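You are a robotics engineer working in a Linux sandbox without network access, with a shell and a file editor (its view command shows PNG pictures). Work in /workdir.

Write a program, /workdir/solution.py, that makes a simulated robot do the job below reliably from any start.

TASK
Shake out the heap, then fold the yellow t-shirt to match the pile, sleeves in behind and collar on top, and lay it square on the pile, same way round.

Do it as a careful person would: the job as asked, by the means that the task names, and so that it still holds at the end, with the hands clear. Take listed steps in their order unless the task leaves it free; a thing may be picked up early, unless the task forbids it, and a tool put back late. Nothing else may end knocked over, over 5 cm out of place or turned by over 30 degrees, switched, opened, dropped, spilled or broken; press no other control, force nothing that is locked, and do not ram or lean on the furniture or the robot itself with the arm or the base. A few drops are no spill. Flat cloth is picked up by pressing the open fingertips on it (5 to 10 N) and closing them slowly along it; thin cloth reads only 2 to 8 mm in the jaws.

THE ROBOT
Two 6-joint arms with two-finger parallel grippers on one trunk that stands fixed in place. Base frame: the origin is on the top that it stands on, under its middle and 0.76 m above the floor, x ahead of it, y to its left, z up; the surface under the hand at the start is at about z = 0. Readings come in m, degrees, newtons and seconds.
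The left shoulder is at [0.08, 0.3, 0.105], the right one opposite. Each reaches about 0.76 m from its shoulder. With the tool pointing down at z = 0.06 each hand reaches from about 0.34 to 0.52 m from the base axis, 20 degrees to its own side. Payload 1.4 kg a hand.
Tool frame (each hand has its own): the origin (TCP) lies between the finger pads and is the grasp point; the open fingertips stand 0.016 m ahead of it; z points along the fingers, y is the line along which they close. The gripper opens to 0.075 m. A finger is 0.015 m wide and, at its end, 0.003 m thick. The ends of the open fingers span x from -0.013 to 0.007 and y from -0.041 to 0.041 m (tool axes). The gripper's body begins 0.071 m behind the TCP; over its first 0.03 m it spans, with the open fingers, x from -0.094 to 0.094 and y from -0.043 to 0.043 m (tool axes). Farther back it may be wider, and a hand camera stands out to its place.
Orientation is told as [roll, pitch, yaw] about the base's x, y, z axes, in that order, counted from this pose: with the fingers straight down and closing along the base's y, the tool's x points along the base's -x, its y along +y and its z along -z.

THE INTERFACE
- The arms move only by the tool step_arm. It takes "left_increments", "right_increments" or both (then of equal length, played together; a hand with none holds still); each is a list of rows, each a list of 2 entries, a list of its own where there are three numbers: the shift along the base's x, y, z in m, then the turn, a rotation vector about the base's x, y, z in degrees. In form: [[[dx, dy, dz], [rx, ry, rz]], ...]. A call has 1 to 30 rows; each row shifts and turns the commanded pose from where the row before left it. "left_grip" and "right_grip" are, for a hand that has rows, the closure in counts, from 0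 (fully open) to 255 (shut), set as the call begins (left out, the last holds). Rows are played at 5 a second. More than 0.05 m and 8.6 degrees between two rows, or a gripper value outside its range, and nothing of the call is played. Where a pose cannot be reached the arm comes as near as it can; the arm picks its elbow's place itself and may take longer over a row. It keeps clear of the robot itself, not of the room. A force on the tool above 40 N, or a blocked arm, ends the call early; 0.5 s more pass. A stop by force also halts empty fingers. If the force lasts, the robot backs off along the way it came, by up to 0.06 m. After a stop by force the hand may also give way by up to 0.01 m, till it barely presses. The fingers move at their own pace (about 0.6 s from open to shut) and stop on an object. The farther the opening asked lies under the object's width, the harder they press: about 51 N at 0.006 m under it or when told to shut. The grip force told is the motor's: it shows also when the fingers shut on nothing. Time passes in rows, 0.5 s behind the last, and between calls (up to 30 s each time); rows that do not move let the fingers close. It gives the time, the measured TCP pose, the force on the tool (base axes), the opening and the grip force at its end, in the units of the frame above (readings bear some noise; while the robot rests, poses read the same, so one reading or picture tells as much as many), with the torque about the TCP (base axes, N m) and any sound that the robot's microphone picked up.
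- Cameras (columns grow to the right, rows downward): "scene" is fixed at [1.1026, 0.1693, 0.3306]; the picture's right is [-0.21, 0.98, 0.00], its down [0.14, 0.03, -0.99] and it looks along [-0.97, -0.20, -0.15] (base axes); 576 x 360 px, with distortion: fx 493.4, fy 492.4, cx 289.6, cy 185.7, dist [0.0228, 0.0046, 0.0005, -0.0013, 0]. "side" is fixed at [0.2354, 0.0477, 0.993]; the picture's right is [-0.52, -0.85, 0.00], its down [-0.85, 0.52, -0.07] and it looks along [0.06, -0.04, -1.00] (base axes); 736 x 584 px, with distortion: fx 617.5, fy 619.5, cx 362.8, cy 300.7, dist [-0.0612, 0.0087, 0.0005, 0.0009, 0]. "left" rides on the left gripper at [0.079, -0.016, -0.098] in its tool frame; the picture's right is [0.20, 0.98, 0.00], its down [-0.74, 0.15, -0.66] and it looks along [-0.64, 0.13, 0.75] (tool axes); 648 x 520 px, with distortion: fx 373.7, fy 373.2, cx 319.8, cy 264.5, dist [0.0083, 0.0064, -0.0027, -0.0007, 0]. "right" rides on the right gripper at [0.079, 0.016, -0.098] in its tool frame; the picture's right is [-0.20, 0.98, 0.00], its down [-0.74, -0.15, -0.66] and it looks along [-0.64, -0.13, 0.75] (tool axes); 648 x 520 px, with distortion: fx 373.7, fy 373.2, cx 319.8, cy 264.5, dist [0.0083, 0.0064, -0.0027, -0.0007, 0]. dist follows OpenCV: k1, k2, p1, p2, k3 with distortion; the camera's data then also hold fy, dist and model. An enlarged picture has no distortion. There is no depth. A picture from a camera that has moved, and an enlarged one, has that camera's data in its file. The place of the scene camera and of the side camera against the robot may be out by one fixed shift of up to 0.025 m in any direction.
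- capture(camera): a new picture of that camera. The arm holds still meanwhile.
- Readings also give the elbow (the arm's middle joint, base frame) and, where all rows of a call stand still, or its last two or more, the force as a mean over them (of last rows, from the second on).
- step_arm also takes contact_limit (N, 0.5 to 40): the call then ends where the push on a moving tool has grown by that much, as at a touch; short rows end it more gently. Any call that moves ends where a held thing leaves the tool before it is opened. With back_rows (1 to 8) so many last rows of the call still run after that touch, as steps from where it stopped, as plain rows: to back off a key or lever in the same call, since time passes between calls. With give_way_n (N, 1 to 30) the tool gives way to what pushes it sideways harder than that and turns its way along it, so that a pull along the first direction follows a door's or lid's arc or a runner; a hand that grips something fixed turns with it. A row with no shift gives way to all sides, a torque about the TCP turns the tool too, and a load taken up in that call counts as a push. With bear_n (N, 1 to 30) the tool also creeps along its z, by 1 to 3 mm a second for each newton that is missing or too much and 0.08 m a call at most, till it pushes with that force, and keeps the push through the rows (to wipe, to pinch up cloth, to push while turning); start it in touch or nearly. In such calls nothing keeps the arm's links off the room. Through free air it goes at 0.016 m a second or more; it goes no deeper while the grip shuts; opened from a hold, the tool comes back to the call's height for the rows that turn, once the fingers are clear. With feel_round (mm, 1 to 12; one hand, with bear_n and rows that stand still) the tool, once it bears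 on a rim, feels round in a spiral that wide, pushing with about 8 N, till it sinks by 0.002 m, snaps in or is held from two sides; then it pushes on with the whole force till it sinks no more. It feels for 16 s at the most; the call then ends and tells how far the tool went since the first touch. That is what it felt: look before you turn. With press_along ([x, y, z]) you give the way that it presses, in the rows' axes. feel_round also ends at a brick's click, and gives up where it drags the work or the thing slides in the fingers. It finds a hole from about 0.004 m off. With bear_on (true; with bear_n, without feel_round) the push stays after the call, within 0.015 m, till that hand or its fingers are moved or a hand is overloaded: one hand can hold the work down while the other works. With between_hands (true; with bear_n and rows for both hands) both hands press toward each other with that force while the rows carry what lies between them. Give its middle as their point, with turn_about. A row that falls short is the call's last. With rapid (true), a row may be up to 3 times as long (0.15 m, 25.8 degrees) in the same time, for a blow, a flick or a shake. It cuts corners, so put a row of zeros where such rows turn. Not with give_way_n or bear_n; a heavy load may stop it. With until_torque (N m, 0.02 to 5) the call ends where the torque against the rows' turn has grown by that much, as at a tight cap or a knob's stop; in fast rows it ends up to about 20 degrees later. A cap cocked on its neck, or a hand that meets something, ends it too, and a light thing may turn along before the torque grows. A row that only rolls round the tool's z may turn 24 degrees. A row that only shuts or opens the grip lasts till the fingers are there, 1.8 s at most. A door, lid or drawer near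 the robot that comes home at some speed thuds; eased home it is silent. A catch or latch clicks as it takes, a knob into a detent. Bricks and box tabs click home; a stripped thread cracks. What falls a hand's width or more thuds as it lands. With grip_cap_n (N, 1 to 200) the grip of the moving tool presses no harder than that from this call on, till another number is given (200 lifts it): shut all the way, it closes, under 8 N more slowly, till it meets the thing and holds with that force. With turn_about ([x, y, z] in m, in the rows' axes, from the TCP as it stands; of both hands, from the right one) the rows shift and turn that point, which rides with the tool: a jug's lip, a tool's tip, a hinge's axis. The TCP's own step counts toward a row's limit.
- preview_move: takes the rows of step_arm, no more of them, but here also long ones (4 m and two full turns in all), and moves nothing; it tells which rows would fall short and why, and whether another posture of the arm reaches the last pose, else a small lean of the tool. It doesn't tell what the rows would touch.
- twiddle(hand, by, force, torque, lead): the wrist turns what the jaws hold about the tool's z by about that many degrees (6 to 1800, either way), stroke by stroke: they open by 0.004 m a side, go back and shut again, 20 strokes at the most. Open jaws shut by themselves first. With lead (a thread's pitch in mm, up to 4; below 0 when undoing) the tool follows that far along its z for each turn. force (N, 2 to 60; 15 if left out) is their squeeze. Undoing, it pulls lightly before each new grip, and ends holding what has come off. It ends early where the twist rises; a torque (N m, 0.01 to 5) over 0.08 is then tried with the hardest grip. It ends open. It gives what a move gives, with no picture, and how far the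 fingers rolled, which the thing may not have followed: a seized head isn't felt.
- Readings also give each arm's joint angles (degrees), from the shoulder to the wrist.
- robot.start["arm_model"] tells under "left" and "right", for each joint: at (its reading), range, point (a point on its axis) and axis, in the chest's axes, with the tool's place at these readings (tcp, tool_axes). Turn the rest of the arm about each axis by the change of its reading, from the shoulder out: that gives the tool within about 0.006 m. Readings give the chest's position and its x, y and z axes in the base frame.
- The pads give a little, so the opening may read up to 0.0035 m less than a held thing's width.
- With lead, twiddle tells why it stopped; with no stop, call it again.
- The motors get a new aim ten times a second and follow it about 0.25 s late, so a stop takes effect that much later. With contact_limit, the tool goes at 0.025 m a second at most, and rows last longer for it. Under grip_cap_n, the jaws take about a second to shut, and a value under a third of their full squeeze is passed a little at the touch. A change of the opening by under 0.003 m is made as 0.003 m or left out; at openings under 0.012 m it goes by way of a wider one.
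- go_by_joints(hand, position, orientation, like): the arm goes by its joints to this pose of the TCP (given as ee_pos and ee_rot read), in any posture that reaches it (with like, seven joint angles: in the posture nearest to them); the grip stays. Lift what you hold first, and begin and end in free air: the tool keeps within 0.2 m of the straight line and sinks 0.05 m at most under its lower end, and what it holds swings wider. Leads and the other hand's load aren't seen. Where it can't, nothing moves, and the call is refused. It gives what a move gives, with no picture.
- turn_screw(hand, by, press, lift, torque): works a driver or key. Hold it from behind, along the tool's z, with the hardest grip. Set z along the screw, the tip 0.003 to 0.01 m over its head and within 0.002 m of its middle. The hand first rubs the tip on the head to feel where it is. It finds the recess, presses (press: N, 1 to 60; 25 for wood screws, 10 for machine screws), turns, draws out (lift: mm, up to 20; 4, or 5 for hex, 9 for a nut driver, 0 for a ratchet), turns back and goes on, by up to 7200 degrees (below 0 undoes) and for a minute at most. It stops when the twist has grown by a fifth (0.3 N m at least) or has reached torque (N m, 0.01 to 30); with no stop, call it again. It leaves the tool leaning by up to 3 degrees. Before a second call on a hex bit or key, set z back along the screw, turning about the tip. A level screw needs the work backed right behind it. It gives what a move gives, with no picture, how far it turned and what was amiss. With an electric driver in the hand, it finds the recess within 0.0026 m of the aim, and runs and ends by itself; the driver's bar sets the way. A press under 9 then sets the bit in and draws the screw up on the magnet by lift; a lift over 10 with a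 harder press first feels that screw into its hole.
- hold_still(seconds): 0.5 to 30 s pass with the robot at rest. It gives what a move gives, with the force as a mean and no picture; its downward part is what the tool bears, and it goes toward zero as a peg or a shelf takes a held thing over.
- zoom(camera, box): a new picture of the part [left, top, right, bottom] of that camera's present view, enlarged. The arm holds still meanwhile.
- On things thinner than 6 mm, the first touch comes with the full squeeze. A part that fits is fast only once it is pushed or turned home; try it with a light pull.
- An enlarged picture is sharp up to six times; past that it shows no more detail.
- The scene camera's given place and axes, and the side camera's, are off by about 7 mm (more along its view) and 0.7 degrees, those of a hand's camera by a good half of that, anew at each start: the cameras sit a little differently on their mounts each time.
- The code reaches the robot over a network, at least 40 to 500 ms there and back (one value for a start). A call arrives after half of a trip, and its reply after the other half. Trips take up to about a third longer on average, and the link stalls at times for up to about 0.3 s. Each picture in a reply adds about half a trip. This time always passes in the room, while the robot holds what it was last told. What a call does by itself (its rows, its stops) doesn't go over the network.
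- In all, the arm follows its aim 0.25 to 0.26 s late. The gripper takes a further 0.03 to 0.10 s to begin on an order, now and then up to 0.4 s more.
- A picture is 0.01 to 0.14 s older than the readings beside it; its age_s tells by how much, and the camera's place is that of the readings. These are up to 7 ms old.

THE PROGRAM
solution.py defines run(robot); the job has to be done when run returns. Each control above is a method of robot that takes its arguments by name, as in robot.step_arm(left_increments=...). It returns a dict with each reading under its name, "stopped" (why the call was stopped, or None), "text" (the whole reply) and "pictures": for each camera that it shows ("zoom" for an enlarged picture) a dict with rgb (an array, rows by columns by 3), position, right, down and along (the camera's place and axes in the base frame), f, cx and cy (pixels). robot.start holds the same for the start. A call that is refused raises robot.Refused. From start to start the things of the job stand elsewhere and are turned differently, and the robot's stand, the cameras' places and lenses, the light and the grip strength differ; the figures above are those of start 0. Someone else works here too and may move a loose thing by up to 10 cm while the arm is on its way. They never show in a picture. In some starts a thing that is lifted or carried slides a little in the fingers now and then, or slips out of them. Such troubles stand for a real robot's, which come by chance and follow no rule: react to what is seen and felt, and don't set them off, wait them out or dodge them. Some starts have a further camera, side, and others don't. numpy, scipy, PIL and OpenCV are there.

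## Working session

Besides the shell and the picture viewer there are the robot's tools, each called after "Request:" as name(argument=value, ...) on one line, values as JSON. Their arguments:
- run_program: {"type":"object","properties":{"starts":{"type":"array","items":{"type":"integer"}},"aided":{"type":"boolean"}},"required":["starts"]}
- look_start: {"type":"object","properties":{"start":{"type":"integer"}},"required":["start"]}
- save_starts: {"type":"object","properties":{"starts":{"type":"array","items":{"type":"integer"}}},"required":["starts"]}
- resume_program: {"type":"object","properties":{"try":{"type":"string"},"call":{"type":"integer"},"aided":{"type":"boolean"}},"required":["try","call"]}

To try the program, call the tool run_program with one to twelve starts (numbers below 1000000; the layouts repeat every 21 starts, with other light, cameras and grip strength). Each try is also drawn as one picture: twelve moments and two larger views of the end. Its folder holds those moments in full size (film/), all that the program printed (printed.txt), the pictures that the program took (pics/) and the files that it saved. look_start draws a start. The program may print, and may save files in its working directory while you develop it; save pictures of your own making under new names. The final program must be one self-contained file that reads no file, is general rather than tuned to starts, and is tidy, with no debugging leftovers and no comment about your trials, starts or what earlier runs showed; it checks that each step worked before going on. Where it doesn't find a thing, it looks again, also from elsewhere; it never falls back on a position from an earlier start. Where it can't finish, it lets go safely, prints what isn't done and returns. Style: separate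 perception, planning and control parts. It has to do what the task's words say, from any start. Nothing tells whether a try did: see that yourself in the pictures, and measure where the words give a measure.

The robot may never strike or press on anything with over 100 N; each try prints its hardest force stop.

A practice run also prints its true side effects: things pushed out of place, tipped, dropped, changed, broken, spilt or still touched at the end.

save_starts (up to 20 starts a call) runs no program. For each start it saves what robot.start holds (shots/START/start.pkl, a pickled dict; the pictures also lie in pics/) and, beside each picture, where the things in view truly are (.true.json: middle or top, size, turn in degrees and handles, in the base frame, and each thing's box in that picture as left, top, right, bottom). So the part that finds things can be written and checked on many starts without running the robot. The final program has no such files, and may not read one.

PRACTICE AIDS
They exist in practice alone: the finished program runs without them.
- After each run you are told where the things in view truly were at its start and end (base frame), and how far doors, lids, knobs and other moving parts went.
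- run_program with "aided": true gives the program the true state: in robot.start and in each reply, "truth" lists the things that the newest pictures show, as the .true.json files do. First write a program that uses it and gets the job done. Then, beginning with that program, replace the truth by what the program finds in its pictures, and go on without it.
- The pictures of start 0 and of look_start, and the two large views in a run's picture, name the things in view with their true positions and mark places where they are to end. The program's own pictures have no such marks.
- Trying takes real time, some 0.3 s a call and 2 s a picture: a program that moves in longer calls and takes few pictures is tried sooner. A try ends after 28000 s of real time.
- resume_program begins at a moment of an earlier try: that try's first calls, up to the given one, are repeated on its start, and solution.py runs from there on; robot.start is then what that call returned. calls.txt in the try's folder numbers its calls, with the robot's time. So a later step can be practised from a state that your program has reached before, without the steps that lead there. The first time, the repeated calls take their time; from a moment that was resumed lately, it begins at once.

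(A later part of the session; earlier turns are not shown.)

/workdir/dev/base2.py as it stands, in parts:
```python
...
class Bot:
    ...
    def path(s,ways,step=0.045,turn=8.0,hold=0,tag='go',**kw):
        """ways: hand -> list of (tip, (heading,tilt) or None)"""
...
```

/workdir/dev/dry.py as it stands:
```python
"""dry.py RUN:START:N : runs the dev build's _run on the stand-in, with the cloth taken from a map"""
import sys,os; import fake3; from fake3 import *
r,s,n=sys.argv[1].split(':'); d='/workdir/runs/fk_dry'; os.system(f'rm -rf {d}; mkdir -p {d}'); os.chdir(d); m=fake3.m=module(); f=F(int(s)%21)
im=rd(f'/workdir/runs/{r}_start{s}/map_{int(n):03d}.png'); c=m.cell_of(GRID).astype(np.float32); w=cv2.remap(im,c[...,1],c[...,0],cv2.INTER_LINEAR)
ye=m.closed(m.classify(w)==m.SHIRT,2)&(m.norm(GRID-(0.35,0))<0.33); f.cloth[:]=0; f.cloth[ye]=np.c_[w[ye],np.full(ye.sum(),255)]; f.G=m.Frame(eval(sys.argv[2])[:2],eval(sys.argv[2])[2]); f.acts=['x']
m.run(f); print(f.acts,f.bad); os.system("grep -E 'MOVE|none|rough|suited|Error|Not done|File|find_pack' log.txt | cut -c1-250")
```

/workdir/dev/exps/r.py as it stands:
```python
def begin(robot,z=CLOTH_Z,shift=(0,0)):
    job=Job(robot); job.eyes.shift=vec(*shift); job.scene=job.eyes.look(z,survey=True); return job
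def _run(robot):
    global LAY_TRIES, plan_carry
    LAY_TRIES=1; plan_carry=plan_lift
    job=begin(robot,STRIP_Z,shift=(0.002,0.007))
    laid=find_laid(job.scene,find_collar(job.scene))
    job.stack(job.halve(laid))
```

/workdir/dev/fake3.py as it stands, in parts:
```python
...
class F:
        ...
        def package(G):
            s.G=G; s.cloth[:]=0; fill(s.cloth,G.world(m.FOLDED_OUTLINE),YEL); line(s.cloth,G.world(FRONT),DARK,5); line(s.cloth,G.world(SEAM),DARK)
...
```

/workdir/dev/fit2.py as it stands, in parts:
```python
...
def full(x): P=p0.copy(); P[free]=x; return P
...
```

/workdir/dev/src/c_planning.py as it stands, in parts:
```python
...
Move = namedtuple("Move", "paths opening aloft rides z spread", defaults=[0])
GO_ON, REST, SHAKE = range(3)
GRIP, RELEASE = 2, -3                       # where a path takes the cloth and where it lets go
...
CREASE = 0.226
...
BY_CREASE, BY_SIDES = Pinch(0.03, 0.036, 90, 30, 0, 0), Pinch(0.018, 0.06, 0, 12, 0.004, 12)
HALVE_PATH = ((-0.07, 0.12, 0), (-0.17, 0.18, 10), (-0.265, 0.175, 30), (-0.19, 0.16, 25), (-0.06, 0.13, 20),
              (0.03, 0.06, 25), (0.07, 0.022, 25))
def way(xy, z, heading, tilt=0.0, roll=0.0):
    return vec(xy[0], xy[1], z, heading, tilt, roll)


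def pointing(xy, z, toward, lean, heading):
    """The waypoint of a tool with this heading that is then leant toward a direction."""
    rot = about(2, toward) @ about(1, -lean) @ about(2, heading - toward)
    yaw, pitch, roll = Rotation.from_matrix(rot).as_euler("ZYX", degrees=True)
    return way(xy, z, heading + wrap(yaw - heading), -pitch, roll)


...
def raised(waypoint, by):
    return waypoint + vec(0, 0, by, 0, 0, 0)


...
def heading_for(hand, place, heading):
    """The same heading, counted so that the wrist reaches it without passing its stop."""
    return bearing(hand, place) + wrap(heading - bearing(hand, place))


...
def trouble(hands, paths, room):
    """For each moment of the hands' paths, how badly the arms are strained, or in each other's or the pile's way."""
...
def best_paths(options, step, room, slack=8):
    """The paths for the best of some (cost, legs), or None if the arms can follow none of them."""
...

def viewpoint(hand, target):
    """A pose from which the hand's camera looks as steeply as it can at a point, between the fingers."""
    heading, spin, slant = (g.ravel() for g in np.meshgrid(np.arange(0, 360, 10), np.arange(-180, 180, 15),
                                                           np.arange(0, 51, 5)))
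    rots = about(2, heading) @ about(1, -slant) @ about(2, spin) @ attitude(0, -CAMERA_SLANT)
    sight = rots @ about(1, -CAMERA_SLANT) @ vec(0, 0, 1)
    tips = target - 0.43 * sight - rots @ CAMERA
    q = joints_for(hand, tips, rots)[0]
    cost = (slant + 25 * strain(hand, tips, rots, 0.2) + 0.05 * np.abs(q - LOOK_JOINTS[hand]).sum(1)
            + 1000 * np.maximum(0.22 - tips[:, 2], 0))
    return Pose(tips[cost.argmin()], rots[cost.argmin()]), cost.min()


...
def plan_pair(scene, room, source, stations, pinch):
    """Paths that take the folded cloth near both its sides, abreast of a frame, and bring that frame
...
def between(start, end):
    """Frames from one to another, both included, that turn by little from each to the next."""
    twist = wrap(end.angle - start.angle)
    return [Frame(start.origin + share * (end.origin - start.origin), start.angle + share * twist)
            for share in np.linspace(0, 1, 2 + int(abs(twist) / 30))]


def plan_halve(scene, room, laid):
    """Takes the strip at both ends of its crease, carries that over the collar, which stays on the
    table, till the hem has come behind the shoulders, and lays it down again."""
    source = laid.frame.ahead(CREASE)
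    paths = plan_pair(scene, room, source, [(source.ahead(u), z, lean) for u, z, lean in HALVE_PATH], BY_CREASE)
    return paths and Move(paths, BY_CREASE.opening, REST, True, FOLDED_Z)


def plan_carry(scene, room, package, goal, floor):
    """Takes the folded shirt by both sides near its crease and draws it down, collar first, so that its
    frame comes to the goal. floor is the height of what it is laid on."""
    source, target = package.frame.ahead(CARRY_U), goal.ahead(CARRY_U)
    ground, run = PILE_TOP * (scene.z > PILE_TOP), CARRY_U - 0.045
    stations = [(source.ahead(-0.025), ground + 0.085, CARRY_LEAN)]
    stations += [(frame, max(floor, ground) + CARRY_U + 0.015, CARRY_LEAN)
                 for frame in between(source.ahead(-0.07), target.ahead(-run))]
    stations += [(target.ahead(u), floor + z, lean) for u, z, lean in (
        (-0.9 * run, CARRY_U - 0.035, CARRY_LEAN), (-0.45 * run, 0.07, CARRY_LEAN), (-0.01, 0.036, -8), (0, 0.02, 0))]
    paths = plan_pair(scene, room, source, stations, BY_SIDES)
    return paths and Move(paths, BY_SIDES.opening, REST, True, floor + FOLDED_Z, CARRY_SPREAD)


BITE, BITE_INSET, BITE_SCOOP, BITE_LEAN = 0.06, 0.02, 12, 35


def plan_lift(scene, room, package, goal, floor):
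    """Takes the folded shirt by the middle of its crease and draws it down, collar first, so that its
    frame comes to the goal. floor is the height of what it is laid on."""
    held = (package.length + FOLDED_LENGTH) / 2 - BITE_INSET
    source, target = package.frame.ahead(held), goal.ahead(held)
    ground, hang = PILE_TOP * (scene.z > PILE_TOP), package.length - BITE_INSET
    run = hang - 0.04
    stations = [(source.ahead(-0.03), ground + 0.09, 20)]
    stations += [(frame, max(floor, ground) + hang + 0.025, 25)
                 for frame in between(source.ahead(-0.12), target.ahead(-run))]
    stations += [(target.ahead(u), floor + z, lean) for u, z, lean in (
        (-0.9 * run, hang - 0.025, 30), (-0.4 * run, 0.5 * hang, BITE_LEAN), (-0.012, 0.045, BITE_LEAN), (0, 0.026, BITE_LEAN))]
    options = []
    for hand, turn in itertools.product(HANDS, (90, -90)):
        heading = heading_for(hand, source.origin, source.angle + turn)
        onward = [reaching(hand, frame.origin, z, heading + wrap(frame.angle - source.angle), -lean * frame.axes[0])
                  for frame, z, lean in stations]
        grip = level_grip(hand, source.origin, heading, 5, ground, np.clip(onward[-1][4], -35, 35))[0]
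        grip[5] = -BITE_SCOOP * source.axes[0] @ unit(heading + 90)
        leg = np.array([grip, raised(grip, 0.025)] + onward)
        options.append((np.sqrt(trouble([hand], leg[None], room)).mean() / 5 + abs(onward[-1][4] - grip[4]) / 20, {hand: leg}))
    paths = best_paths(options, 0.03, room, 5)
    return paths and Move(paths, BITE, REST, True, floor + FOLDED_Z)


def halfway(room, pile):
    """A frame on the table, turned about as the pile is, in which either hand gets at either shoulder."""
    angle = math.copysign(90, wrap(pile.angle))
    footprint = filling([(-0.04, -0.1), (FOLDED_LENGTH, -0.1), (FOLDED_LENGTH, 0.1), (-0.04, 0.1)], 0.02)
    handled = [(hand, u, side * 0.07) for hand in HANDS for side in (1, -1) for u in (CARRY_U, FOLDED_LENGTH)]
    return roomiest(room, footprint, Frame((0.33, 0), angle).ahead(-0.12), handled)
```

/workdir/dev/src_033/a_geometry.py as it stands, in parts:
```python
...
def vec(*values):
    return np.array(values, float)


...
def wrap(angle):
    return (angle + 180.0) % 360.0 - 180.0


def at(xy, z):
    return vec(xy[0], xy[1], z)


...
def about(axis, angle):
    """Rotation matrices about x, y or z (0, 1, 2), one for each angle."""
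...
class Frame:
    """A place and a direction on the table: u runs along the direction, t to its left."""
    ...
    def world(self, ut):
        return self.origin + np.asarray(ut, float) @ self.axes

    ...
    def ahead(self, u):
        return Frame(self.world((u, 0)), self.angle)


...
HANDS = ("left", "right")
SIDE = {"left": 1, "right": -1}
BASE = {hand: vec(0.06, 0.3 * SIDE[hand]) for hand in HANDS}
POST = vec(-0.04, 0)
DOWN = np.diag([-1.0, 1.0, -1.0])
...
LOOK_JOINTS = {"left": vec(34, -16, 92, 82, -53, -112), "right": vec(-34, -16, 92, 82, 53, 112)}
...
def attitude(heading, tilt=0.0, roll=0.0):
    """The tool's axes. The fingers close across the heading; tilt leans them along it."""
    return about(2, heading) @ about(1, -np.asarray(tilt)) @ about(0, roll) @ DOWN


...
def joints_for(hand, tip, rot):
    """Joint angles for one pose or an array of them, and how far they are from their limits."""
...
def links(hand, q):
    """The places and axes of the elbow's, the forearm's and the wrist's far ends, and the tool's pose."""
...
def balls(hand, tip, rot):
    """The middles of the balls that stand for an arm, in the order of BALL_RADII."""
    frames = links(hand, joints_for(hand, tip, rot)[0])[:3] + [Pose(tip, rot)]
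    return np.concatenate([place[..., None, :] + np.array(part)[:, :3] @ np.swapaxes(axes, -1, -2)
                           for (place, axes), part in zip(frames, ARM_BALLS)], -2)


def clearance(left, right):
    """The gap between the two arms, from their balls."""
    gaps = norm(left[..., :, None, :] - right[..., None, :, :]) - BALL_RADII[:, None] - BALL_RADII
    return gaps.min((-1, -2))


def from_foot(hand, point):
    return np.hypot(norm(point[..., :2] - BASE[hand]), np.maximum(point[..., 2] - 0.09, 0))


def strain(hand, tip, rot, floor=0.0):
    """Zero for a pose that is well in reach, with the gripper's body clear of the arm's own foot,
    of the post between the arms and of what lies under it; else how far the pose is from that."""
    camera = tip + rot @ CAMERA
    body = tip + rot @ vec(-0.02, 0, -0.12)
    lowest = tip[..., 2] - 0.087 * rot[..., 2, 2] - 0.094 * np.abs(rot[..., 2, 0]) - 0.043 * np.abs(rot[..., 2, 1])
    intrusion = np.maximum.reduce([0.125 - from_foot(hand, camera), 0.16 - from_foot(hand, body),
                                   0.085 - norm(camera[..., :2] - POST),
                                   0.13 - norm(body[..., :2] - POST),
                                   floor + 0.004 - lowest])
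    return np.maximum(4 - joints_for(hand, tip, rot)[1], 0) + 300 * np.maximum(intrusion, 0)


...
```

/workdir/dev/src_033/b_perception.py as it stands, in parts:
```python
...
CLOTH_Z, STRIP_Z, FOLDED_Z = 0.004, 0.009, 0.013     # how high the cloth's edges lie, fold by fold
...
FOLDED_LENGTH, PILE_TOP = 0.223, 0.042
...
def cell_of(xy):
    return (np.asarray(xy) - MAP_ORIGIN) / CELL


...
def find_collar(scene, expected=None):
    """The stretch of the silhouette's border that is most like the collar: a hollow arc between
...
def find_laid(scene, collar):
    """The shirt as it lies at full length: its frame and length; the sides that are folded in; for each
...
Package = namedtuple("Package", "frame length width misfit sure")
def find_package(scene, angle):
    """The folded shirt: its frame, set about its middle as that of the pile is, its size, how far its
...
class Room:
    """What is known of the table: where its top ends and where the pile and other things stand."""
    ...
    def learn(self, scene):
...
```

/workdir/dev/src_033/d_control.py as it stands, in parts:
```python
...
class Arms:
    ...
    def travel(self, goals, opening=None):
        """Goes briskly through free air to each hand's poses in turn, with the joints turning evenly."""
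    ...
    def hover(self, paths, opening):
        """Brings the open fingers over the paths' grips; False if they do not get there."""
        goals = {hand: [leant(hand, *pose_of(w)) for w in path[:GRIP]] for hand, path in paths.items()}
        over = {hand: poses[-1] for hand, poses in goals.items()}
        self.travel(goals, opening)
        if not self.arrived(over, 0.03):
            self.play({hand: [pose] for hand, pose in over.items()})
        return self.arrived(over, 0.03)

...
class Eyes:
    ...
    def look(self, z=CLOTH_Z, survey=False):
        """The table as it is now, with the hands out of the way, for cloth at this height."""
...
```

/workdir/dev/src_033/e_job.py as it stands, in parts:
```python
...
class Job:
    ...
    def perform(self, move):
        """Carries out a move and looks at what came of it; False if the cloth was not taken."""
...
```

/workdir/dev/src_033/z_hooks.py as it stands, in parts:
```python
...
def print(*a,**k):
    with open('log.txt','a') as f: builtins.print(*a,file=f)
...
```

```bash
cd /workdir/dev; python3 - <<'E'
p='src/a_geometry.py'; s=open(p).read()
s=s.replace('''    intrusion = np.maximum.reduce([0.125 - from_foot(hand, camera), 0.16 - from_foot(hand, body),
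''','''    intrusion = np.maximum.reduce([0.125 - from_foot(hand, camera), 0.16 - from_foot(hand, body),
                                   0.1 - from_foot(OTHER_HAND[hand], camera), 0.13 - from_foot(OTHER_HAND[hand], body),
''')
s=s.replace('''SIDE = {"left": 1, "right": -1}
''','''SIDE, OTHER_HAND = {"left": 1, "right": -1}, {"left": "right", "right": "left"}
''')
s=s.replace("with the gripper's body clear of the arm's own foot,","with the gripper's body clear of the arms' feet,")
open(p,'w').write(s)
p='src/c_planning.py'; s=open(p).read()
s=s.replace('''def viewpoint(hand, target):''','''def standing_by(hand, path):
    """A pose in which an idle hand keeps clear of the other arm on its path."""
    other = balls(OTHER_HAND[hand], path[:, :3], attitude(*path[:, 3:].T))
    poses = [links(hand, LOOK_JOINTS[hand] + (SIDE[hand] * out, 0, -up, 0, 0, 0))[-1] for out, up in ((0, 0), (10, 35))]
    return max(poses, key=lambda pose: min(clearance(balls(hand, *pose), other).min(), 0.08))


def viewpoint(hand, target):''')
open(p,'w').write(s)
p='src/d_control.py'; s=open(p).read()
s=s.replace('''        over = {hand: poses[-1] for hand, poses in goals.items()}
        self.travel(goals, opening)
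''','''        over = {hand: poses[-1] for hand, poses in goals.items()}
        for hand in set(HANDS) - set(paths):
            goals[hand] = [standing_by(hand, paths[OTHER_HAND[hand]])] * GRIP
        self.travel(goals, opening)
''')
open(p,'w').write(s)
E
python3 build.py exps/r.py; python3 dry.py 028:47:3 "(0.586,0.003,180)" 2>&1 | tail -4; grep -E "hover" /workdir/runs/fk_dry/log.txt | tail -1 | cut -c1-200
```

```text
    suited (['right'],0.0884)
    MOVE lift   cpu 0.6 {'r': [[0.31,0.01,0.0,90.18,14.0,-12.0],[0.21,0.28,0.07,120.13,21.31,-44.12]]}
    find_package [([0.406,0.322],-166.6),0.2182,0.1833,0.0007,True]
['x', 'halve([0.52, 0.0], 180)', 'drag([0.2, 0.0], 13, [-0.002, 0.01], -7)'] []
[18] hover   t=24.0 w=4 |l18 [0.355,0.296,0.34] [-7,56,131] F[0,0,1] g0.06 |r18 [0.308,0.012,0.05] [-12,-14,90] F[-1,0,0] g0.06  
```

```bash
cd /workdir/dev; python3 - <<'E'
p='src/c_planning.py'; s=open(p).read()
a=s.index("def plan_lift"); b=s.index("def halfway")
s=s[:a]+'''def hinged(hand, frame, z, turn, tilt, lean):
    """The waypoint of a tool that holds a crease across a frame, and its cost. It is tilted along the
    crease and leant about it, toward the collar, as nearly as wished as the arm allows."""
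    heading = heading_for(hand, frame.origin, frame.angle + turn)
    tilts, leans = np.meshgrid(np.arange(-40, 81, 2), lean + np.arange(-30, 41, 3))
    rots = about(2, frame.angle) @ about(1, leans) @ attitude(turn, tilts)
    elbow = joints_for(hand, at(frame.origin, z), rots)[0][..., 2]
    cost = (np.abs(tilts - tilt) + 0.7 * np.abs(leans - lean) + 25 * strain(hand, at(frame.origin, z), rots)
            + 3 * np.maximum(42 - elbow, 0))
    best = np.unravel_index(cost.argmin(), cost.shape)
    return waypoint_of(frame.origin, z, rots[best] @ DOWN, heading), cost[best], tilts[best]


def plan_lift(scene, room, package, goal, floor):
    """Takes the folded shirt by the middle of its crease and draws it down, collar first, so that its
    frame comes to the goal. floor is the height of what it is laid on."""
    held = (package.length + FOLDED_LENGTH) / 2 - BITE_INSET
    source, target = package.frame.ahead(held), goal.ahead(held)
    ground, hang = PILE_TOP * (scene.z > PILE_TOP), package.length - BITE_INSET
    run = hang - 0.04
    stations = [(source.ahead(-0.03), ground + 0.09, 10)]
    stations += [(frame, max(floor, ground) + hang + 0.025, 15)
                 for frame in between(source.ahead(-0.12), target.ahead(-run))]
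    stations += [(target.ahead(u), floor + z, lean) for u, z, lean in (
        (-0.9 * run, hang - 0.025, 25), (-0.4 * run, 0.5 * hang, BITE_LEAN), (-0.012, 0.045, BITE_LEAN), (0, 0.026, BITE_LEAN))]
    options = []
    for hand, turn in itertools.product(HANDS, (90, -90)):
        tilt = np.clip(hinged(hand, *stations[-1][:2], turn, 0, BITE_LEAN)[2], -40, 40)
        leg, costs, _ = zip(*(hinged(hand, frame, z, turn, tilt, lean)
                              for frame, z, lean in [(source, ground, BITE_SCOOP)] + stations))
        options.append((max(costs) / 20 + costs[0] / 10, {hand: [leg[0], raised(leg[0], 0.025), *leg[1:]]}))
    paths = best_paths(options, 0.03, room, 2)
    return paths and Move(paths, BITE, REST, True, floor + FOLDED_Z)


'''+s[b:]
s=s.replace('''def pointing(xy, z, toward, lean, heading):
    """The waypoint of a tool with this heading that is then leant toward a direction."""
    rot = about(2, toward) @ about(1, -lean) @ about(2, heading - toward)
    yaw, pitch, roll = Rotation.from_matrix(rot).as_euler("ZYX", degrees=True)
    return way(xy, z, heading + wrap(yaw - heading), -pitch, roll)
''','''def waypoint_of(xy, z, turn, heading):
    """The waypoint of a tool that is turned so from straight down, with its heading counted near this one."""
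    yaw, pitch, roll = Rotation.from_matrix(turn).as_euler("ZYX", degrees=True)
    return way(xy, z, heading + wrap(yaw - heading), -pitch, roll)


def pointing(xy, z, toward, lean, heading):
    """The waypoint of a tool with this heading that is then leant toward a direction."""
    return waypoint_of(xy, z, about(2, toward) @ about(1, -lean) @ about(2, heading - toward), heading)
''')
open(p,'w').write(s)
E
python3 build.py exps/r.py; python3 dry.py 028:47:3 "(0.586,0.003,180)" 2>&1 | tail -5; grep -E "hover|carry|release|pinch" /workdir/runs/fk_dry/log.txt | tail -7 | cut -c1-200
cat > t16.py <<'E'
import sys,numpy as np; from fake3 import *
np.set_printoptions(precision=2,suppress=True,linewidth=160)
for n in map(int,sys.argv[1].split(',')) if len(sys.argv)>1 else range(21):
    f=F(n); room=m.Room(); lab=np.full(m.MAP_SHAPE,m.TABLE,np.uint8); cv2.fillPoly(lab,[np.round(m.cell_of(f.pf.world(m.FOLDED_OUTLINE))[:,::-1]).astype(np.int32)],m.PILE_BLUE)
    sc=type('S',(),dict(labels=lab,shirt=None,z=0.013))(); room.learn(sc)
    pk=m.Package(m.Frame((0.49,-0.04),175),0.22,0.19,0,True); m.print=lambda *a,**k:None
    mv=m.plan_lift(sc,room,pk,f.pf,0.042)
    if not mv: print(n,f.pf.origin,round(m.wrap(f.pf.angle+180)),None); continue
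    (h,p),=mv.paths.items(); o=m.OTHER_HAND[h]; B=m.balls(h,p[:,:3],m.attitude(*p[:,3:].T))
    print(n,f.pf.world(m.FOLDED_MIDDLE),round(m.wrap(f.pf.angle+180)),h[0],len(p),p[2,3:],p[-3],'trouble %.1f'%m.trouble([h],p[None],room).max(),[round(m.clearance(m.balls(o,*m.links(o,m.LOOK_JOINTS[o]+(m.SIDE[o]*a,0,-b,0,0,0))[-1]),B).min(),2) for a,b in ((0,0),(10,35),(35,0))])
    if len(sys.argv)>2: print(p)
E
python3 t16.py
```

```text
    find_package [([0.508,0.012],-179.8),0.2184,0.184,0.0009,True]
    suited (['left'],0.0)
    MOVE lift   cpu 0.2 {'l': [[0.31,0.01,0.0,-89.41,-1.96,12.01],[0.21,0.28,0.07,-69.52,-1.88,20.01]]}
    find_package [([0.402,0.345],-160.4),0.2198,0.1835,0.0006,True]
['x', 'halve([0.52, 0.0], 180)', 'drag([0.2, -0.0], 20, [-0.004, 0.0], 0)'] []
[18] hover   t=24.2 w=4 |l19 [0.308,0.011,0.05] [12,2,-89] F[0,0,1] g0.06 |r19 [0.355,-0.296,0.34] [7,56,-131] F[-1,0,0] g0.06  
[20] pinch   t=25.2 w=4 |l1 [0.312,0.007,0.014] [12,2,-89] F[0,0,1] g0.06  
[21] pinch   t=26.8 w=4 |l4 [0.312,0.007,0.013] [12,2,-89] F[0,0,1] g0.06  
[22] pinch   t=28.4 w=4 |l4 [0.312,0.007,0.005] [12,2,-89] F[0,0,1] g0.004  
[23] carry   t=33.6 w=4 |l22 [0.363,0.328,0.264] [27,2,-69] F[0,0,1] g0.004  
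[25] carry   t=36.6 w=4 |l11 [0.214,0.275,0.067] [20,2,-70] F[0,0,1] g0.004  
[27] release t=38.6 w=4 |l6 [0.273,0.266,0.177] [20,2,-70] F[0,0,1] g0.0421  
0 [ 0.31 -0.34] -134 r 46 [ 85.41   2.15 -12.01] [  0.38  -0.27   0.07 -41.49  11.01  -5.43] trouble 0.0 [np.float64(0.17), np.float64(0.21), np.float64(0.2)]
1 [ 0.34 -0.37] -128 r 45 [ 85.42   2.1  -12.01] [  0.4   -0.3    0.07 -35.32  12.25  -7.49] trouble 0.0 [np.float64(0.17), np.float64(0.21), np.float64(0.2)]
2 [0.34 0.27] -10 l 37 [-95.   0.  12.] [   0.25    0.29    0.07 -100.      0.     26.  ] trouble 0.0 [np.float64(0.12), np.float64(0.16), np.float64(0.16)]
3 [ 0.42 -0.36] -149 r 50 [ 87.09  10.25 -12.18] [  0.5   -0.32   0.07 -57.1   16.84   3.85] trouble 0.0 [np.float64(0.2), np.float64(0.24), np.float64(0.22)]
4 [0.32 0.26] 23 l 37 [-95.   0.  12.] [  0.24   0.23   0.07 -67.    -0.    29.  ] trouble 0.0 [np.float64(0.12), np.float64(0.16), np.float64(0.16)]
5 [0.3 0.3] 20 l 40 [-95.   0.  12.] [  0.21   0.27   0.07 -70.     0.    20.  ] trouble 0.0 [np.float64(0.12), np.float64(0.16), np.float64(0.16)]
6 [0.31 0.29] 2 l 38 [-95.   0.  12.] [  0.22   0.28   0.07 -88.    -0.    14.  ] trouble 0.0 [np.float64(0.12), np.float64(0.16), np.float64(0.16)]
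7 [ 0.34 -0.33] -142 r 51 [ 84.99   0.43 -11.99] [  0.41  -0.27   0.07 -51.69   8.22   1.25] trouble 0.0 [np.float64(0.16), np.float64(0.2), np.float64(0.19)]
8 [ 0.71 -0.03] -101 l 39 [-90.27 -12.68  12.94] [   0.73    0.06    0.07 -150.82   -8.79   75.88] trouble 0.3 [np.float64(0.1), np.float64(0.15), np.float64(0.13)]
9 [0.35 0.3 ] 18 l 38 [-95.   0.  12.] [  0.26   0.27   0.07 -72.     0.    35.  ] trouble 0.0 [np.float64(0.12), np.float64(0.16), np.float64(0.16)]
10 [0.36 0.27] 10 l 37 [-95.   0.  12.] [  0.27   0.26   0.07 -80.     0.    35.  ] trouble 0.0 [np.float64(0.12), np.float64(0.16), np.float64(0.16)]
11 [ 0.33 -0.28] -121 r 45 [ 85.     0.83 -12.01] [  0.37  -0.2    0.07 -29.65   9.29  -3.18] trouble 0.0 [np.float64(0.17), np.float64(0.2), np.float64(0.19)]
12 [ 0.33 -0.36] -104 r 43 [ 85.42   2.09 -12.01] [  0.35  -0.28   0.07  -7.69  12.58 -27.26] trouble 0.0 [np.float64(0.17), np.float64(0.21), np.float64(0.2)]
13 [ 0.31 -0.34] -139 r 50 [ 85.42   2.13 -12.01] [  0.38  -0.28   0.07 -46.7   10.49  -4.14] trouble 0.0 [np.float64(0.17), np.float64(0.21), np.float64(0.2)]
14 [0.75 0.02] -101 l 39 [-90.39 -14.99  12.93] [   0.77    0.11    0.07 -149.93   -7.66   77.11] trouble 0.4 [np.float64(0.1), np.float64(0.14), np.float64(0.12)]
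15 [0.32 0.27] -15 l 37 [-95.   0.  12.] [   0.23    0.3     0.07 -105.      0.     17.  ] trouble 0.0 [np.float64(0.12), np.float64(0.16), np.float64(0.16)]
16 [ 0.43 -0.31] -115 r 46 [ 85.43   2.4  -12.  ] [  0.47  -0.22   0.07 -24.48  12.03   3.04] trouble 0.0 [np.float64(0.17), np.float64(0.21), np.float64(0.2)]
17 [ 0.36 -0.32] -121 r 43 [ 85.83   3.92 -12.03] [  0.41  -0.24   0.07 -27.43  13.3   -8.02] trouble 0.0 [np.float64(0.17), np.float64(0.22), np.float64(0.2)]
18 [ 0.43 -0.31] -144 r 51 [ 87.53  12.04 -12.26] [  0.5   -0.25   0.07 -51.77  18.47   4.05] trouble 0.0 [np.float64(0.2), np.float64(0.24), np.float64(0.23)]
19 [0.34 0.27] -5 l 37 [-95.   0.  12.] [  0.25   0.28   0.07 -95.     0.    26.  ] trouble 0.0 [np.float64(0.12), np.float64(0.16), np.float64(0.16)]
20 [ 0.33 -0.26] -136 r 52 [ 85.01   0.97 -12.  ] [  0.39  -0.2    0.07 -45.43   7.13   1.31] trouble 0.0 [np.float64(0.17), np.float64(0.2), np.float64(0.2)]
```

```bash
cd /workdir/dev; sed -i 's/BITE, BITE_INSET, BITE_SCOOP, BITE_LEAN = 0.06, 0.02, 12, 35/BITE, BITE_INSET, BITE_SCOOP, BITE_LEAN = 0.06, 0.02, 12, 20/; s/(-0.9 \* run, hang - 0.025, 25)/(-0.9 * run, hang - 0.025, BITE_LEAN)/; s/(0, 0.026, BITE_LEAN)/(0, 0.02, BITE_LEAN)/' src/c_planning.py; python3 build.py exps/r.py; python3 dry.py 028:47:3 "(0.586,0.003,180)" 2>&1 | tail -4
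```

```text
    suited (['left'],0.0)
    MOVE lift   cpu 0.2 {'l': [[0.31,0.01,0.0,-89.41,-1.96,12.01],[0.21,0.28,0.06,-69.62,-1.91,17.01]]}
    find_package [([0.402,0.345],-160.4),0.2198,0.1835,0.0006,True]
['x', 'halve([0.52, 0.0], 180)', 'drag([0.2, -0.0], 20, [-0.004, 0.0], 0)'] []
```

Request:
resume_program(try="026_start47", call=69, aided=true)

```text
start 47: the program ran to its end; ended at 165 s after 29 calls; force stops 0; side effects: none; picture: runs/034_start47/film.png
truly, at the start (base frame, m): yellow t-shirt middle [0.229, 0.043, 0.033], its own corners (two of the hem, then the upper outer ends) [[0.153, 0.037, 0.002], [0.206, 0.045, 0.001], [0.267, -0.055, 0.001], [0.172, 0.115, 0.001]], the middle of its top edge [0.304, 0.012, 0.003], 18% lying open; folded blue t-shirt middle [0.299, 0.301, 0.031], turned -70.0 degrees; folded green t-shirt middle [0.301, 0.296, 0.01], turned -73.0 degrees; water carafe middle [0.66, 0.378, 0.105], turned 180.0 degrees; glass middle [0.657, 0.221, 0.045], turned -178.0 degrees; orange middle [0.57, 0.563, 0.038], turned -177.0 degrees; fruit bowl middle [0.605, 0.553, 0.036], turned -180.0 degrees; apple middle [0.642, 0.554, 0.037], turned -179.0 degrees
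truly, at the end (base frame, m): yellow t-shirt middle [0.272, 0.289, 0.063], its own corners (two of the hem, then the upper outer ends) [[0.317, 0.332, 0.051], [0.301, 0.282, 0.043], [0.318, 0.318, 0.067], [0.346, 0.28, 0.072]], the middle of its top edge [0.375, 0.31, 0.056], 24% lying open; folded blue t-shirt middle [0.299, 0.301, 0.031], turned -70.0 degrees; folded green t-shirt middle [0.301, 0.296, 0.01], turned -73.0 degrees; water carafe middle [0.66, 0.378, 0.105], turned 180.0 degrees; glass middle [0.657, 0.221, 0.045], turned -178.0 degrees
```

```bash
cd /workdir/dev; python3 ex.py 034 "" "LOOK|find_package|off_sq|carry|pinch|offset|release" | tail -14
```

```text
[12] carry   t=137.8 w=105 |l18 [0.295,0.056,0.026] [-22,30,74] F[6,0,-1] g0.003 |r18 [0.295,-0.04,0.024] [18,34,-74] F[2,-1,1] g0.0018
[14] release t=140.1 w=120 |l6 [0.291,0.058,0.132] [-22,30,73] F[-1,0,-3] g0.026 |r6 [0.291,-0.04,0.133] [20,35,-72] F[4,2,1] g0.0258
    LOOK 16 views 1 area 0.0403 centre [0.399, 0.008] shift [0.002, 0.008] TRUTH c [0.393, 0.005, 0.019] top 0.054 open 0.29 neck [0.503, 0.004, 0.002] own [[0.433, 0.041, 0.004], [0.424, -0.023, 0.001], [0.436, 0.018, 0.017], [0.448, -0.026, 0.032]]
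    find_package [([0.51,0.007],-179.7),0.2201,0.2063,0.0048,True]
    offset_seen [[-0.004,-0.01],0.0012]
[19] pinch   t=148.4 w=137 |l1 [0.306,-0.003,0.014] [12,0,-90] F[1,-1,2] g0.0602
[20] pinch   t=149.8 w=148 |l4 [0.305,-0.003,0.011] [12,0,-90] F[0,-2,5] g0.0602
[21] pinch   t=151.8 w=170 |l4 [0.313,-0.006,0.01] [15,0,-90] F[0,1,6] g0.0064
[22] carry   t=156.8 w=211 |l22 [0.347,0.319,0.253] [25,0,-70] F[-1,0,-2] g0.0053
[24] carry   t=159.6 w=236 |l10 [0.205,0.26,0.068] [18,0,-70] F[2,0,2] g0.0054
[26] release t=161.8 w=250 |l6 [0.263,0.249,0.179] [17,0,-70] F[-3,1,-3] g0.0424
    LOOK 28 views 1 area 0.0335 centre [0.277, 0.289] shift [0.0, 0.004] TRUTH c [0.272, 0.289, 0.063] top 0.098 open 0.24 neck [0.375, 0.31, 0.056] own [[0.317, 0.332, 0.051], [0.301, 0.282, 0.043], [0.318, 0.318, 0.067], [0.346, 0.28, 0.072]]
    find_package [([0.376,0.322],-159.5),0.2069,0.1965,0.0081,True]
    off_square 0.0236
```

View /workdir/dev/out/m.png

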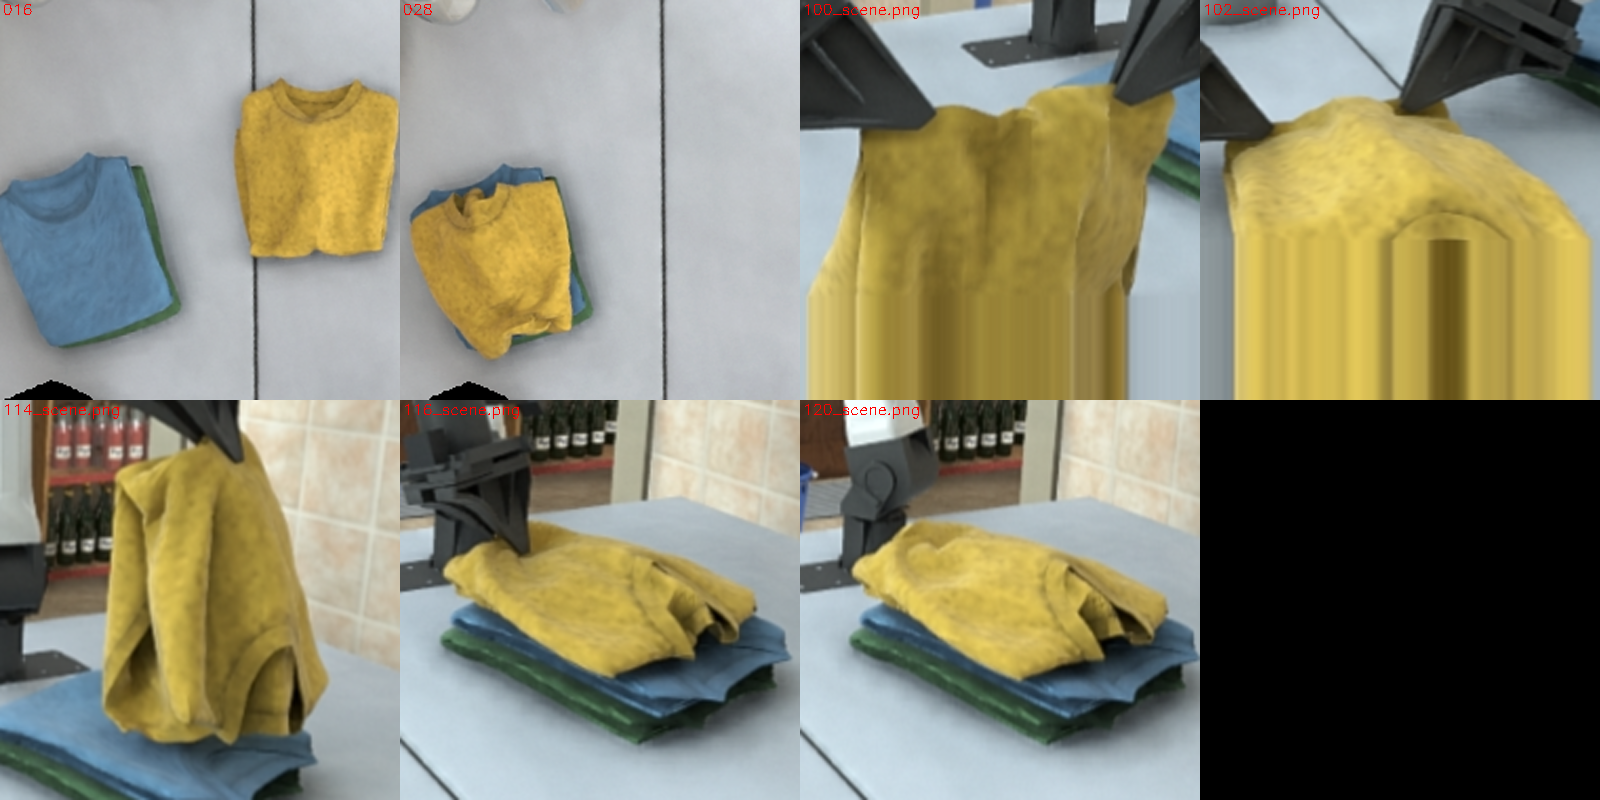

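```bash
cd /workdir/dev; python3 - <<'E'
p='src/c_planning.py'; s=open(p).read()
a=s.index("def plan_halve"); b=s.index("def plan_carry")
s=s[:a]+'''def plan_halve(scene, room, laid, goal=None):
    """Takes the strip at both ends of its crease, carries that over the collar, which stays on the
    table, till the hem has come behind the shoulders, and lays it down again."""
    source = laid.frame.ahead(CREASE)
    stations = [(source.ahead(u), z, lean) for u, z, lean in HALVE_PATH]
    if goal:
        target = goal.ahead(CREASE - 0.008)
        stations[3:] = [(frame, 0.235, 25) for frame in between(source.ahead(-0.23), target.ahead(-0.19))]
        stations += [(target.ahead(u), z, 25) for u, z in ((-0.165, 0.185), (-0.075, 0.11), (-0.012, 0.048), (0, 0.022))]
    paths = plan_pair(scene, room, source, stations, BY_CREASE)
    return paths and Move(paths, BY_CREASE.opening, REST, True, FOLDED_Z)


'''+s[b:]
open(p,'w').write(s)
E
cat > exps/r2.py <<'E'
def begin(robot,z=CLOTH_Z,shift=(0,0)):
    job=Job(robot); job.eyes.shift=vec(*shift); job.scene=job.eyes.look(z,survey=True); return job
def _run(robot):
    job=begin(robot,STRIP_Z,shift=(0.002,0.007))
    laid=find_laid(job.scene,find_collar(job.scene))
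    job.perform(plan_halve(job.scene,job.room,laid,Frame((0.38,-0.14),100)))
    find_package(job.scene,100)
E
python3 build.py exps/r2.py; python3 dry.py 028:47:3 "(0.586,0.003,180)" 2>&1 | tail -6
```

```text
    suited (['left','right'],0.3665)
    MOVE halve   cpu 3.6 {'l': [[0.35,0.07,0.0,89.47,-40.4,-0.03],[0.39,0.08,0.02,4.32,-22.61,-43.77]],'r': [[0.35,-0.03,0.0,89.63,38.92,0.01],[0.3,0.07,0.02,22.42,41.03,-7.07]]}
    find_package [([0.404,-0.161],106.0),0.2215,0.184,0.0009,True]
['x', 'halve([0.41, -0.17], 106)'] []
```

```bash
cd /workdir; ls; ls dev dev/src dev/exps; wc -l dev/src/*.py solution.py; cat dev/exps/r2.py
```

```text
dev
pics
runs
shots
solution.py
start0
dev:
base0.py
base1.py
base2.py
build.py
common.py
crop.py
dry.py
ex.py
exp7.py
exps
fake.py
fake2.py
fake3.py
fg.py
fit0.py
fit1.py
fit2.py
fit3.py
kin0.py
layouts.py
look0.py
maps.py
out
plib.py
sc.py
src
src_010
src_020
src_021
src_022
src_024
src_028
src_031
src_033
stages.py
story.py
t1.py
t10.py
t11.py
t12.py
t13.py
t14.py
t15.py
t16.py
t2.py
t3.py
t4.py
t5.py
t6.py
t7.py
t8.py
t9.py
tr0.py
v.py
v2.py
v29.py
v3.py

dev/exps:
e1.py
e2.py
e3.py
e4.py
e5.py
e6.py
e7.py
e8.py
e9.py
r.py
r2.py

dev/src:
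a_geometry.py
b_perception.py
c_planning.py
d_control.py
e_job.py
z_hooks.py
   223 dev/src/a_geometry.py
   575 dev/src/b_perception.py
   422 dev/src/c_planning.py
   212 dev/src/d_control.py
   172 dev/src/e_job.py
    92 dev/src/z_hooks.py
  1704 solution.py
  3400 total
def begin(robot,z=CLOTH_Z,shift=(0,0)):
    job=Job(robot); job.eyes.shift=vec(*shift); job.scene=job.eyes.look(z,survey=True); return job
def _run(robot):
    job=begin(robot,STRIP_Z,shift=(0.002,0.007))
    laid=find_laid(job.scene,find_collar(job.scene))
    job.perform(plan_halve(job.scene,job.room,laid,Frame((0.38,-0.14),100)))
    find_package(job.scene,100)
```

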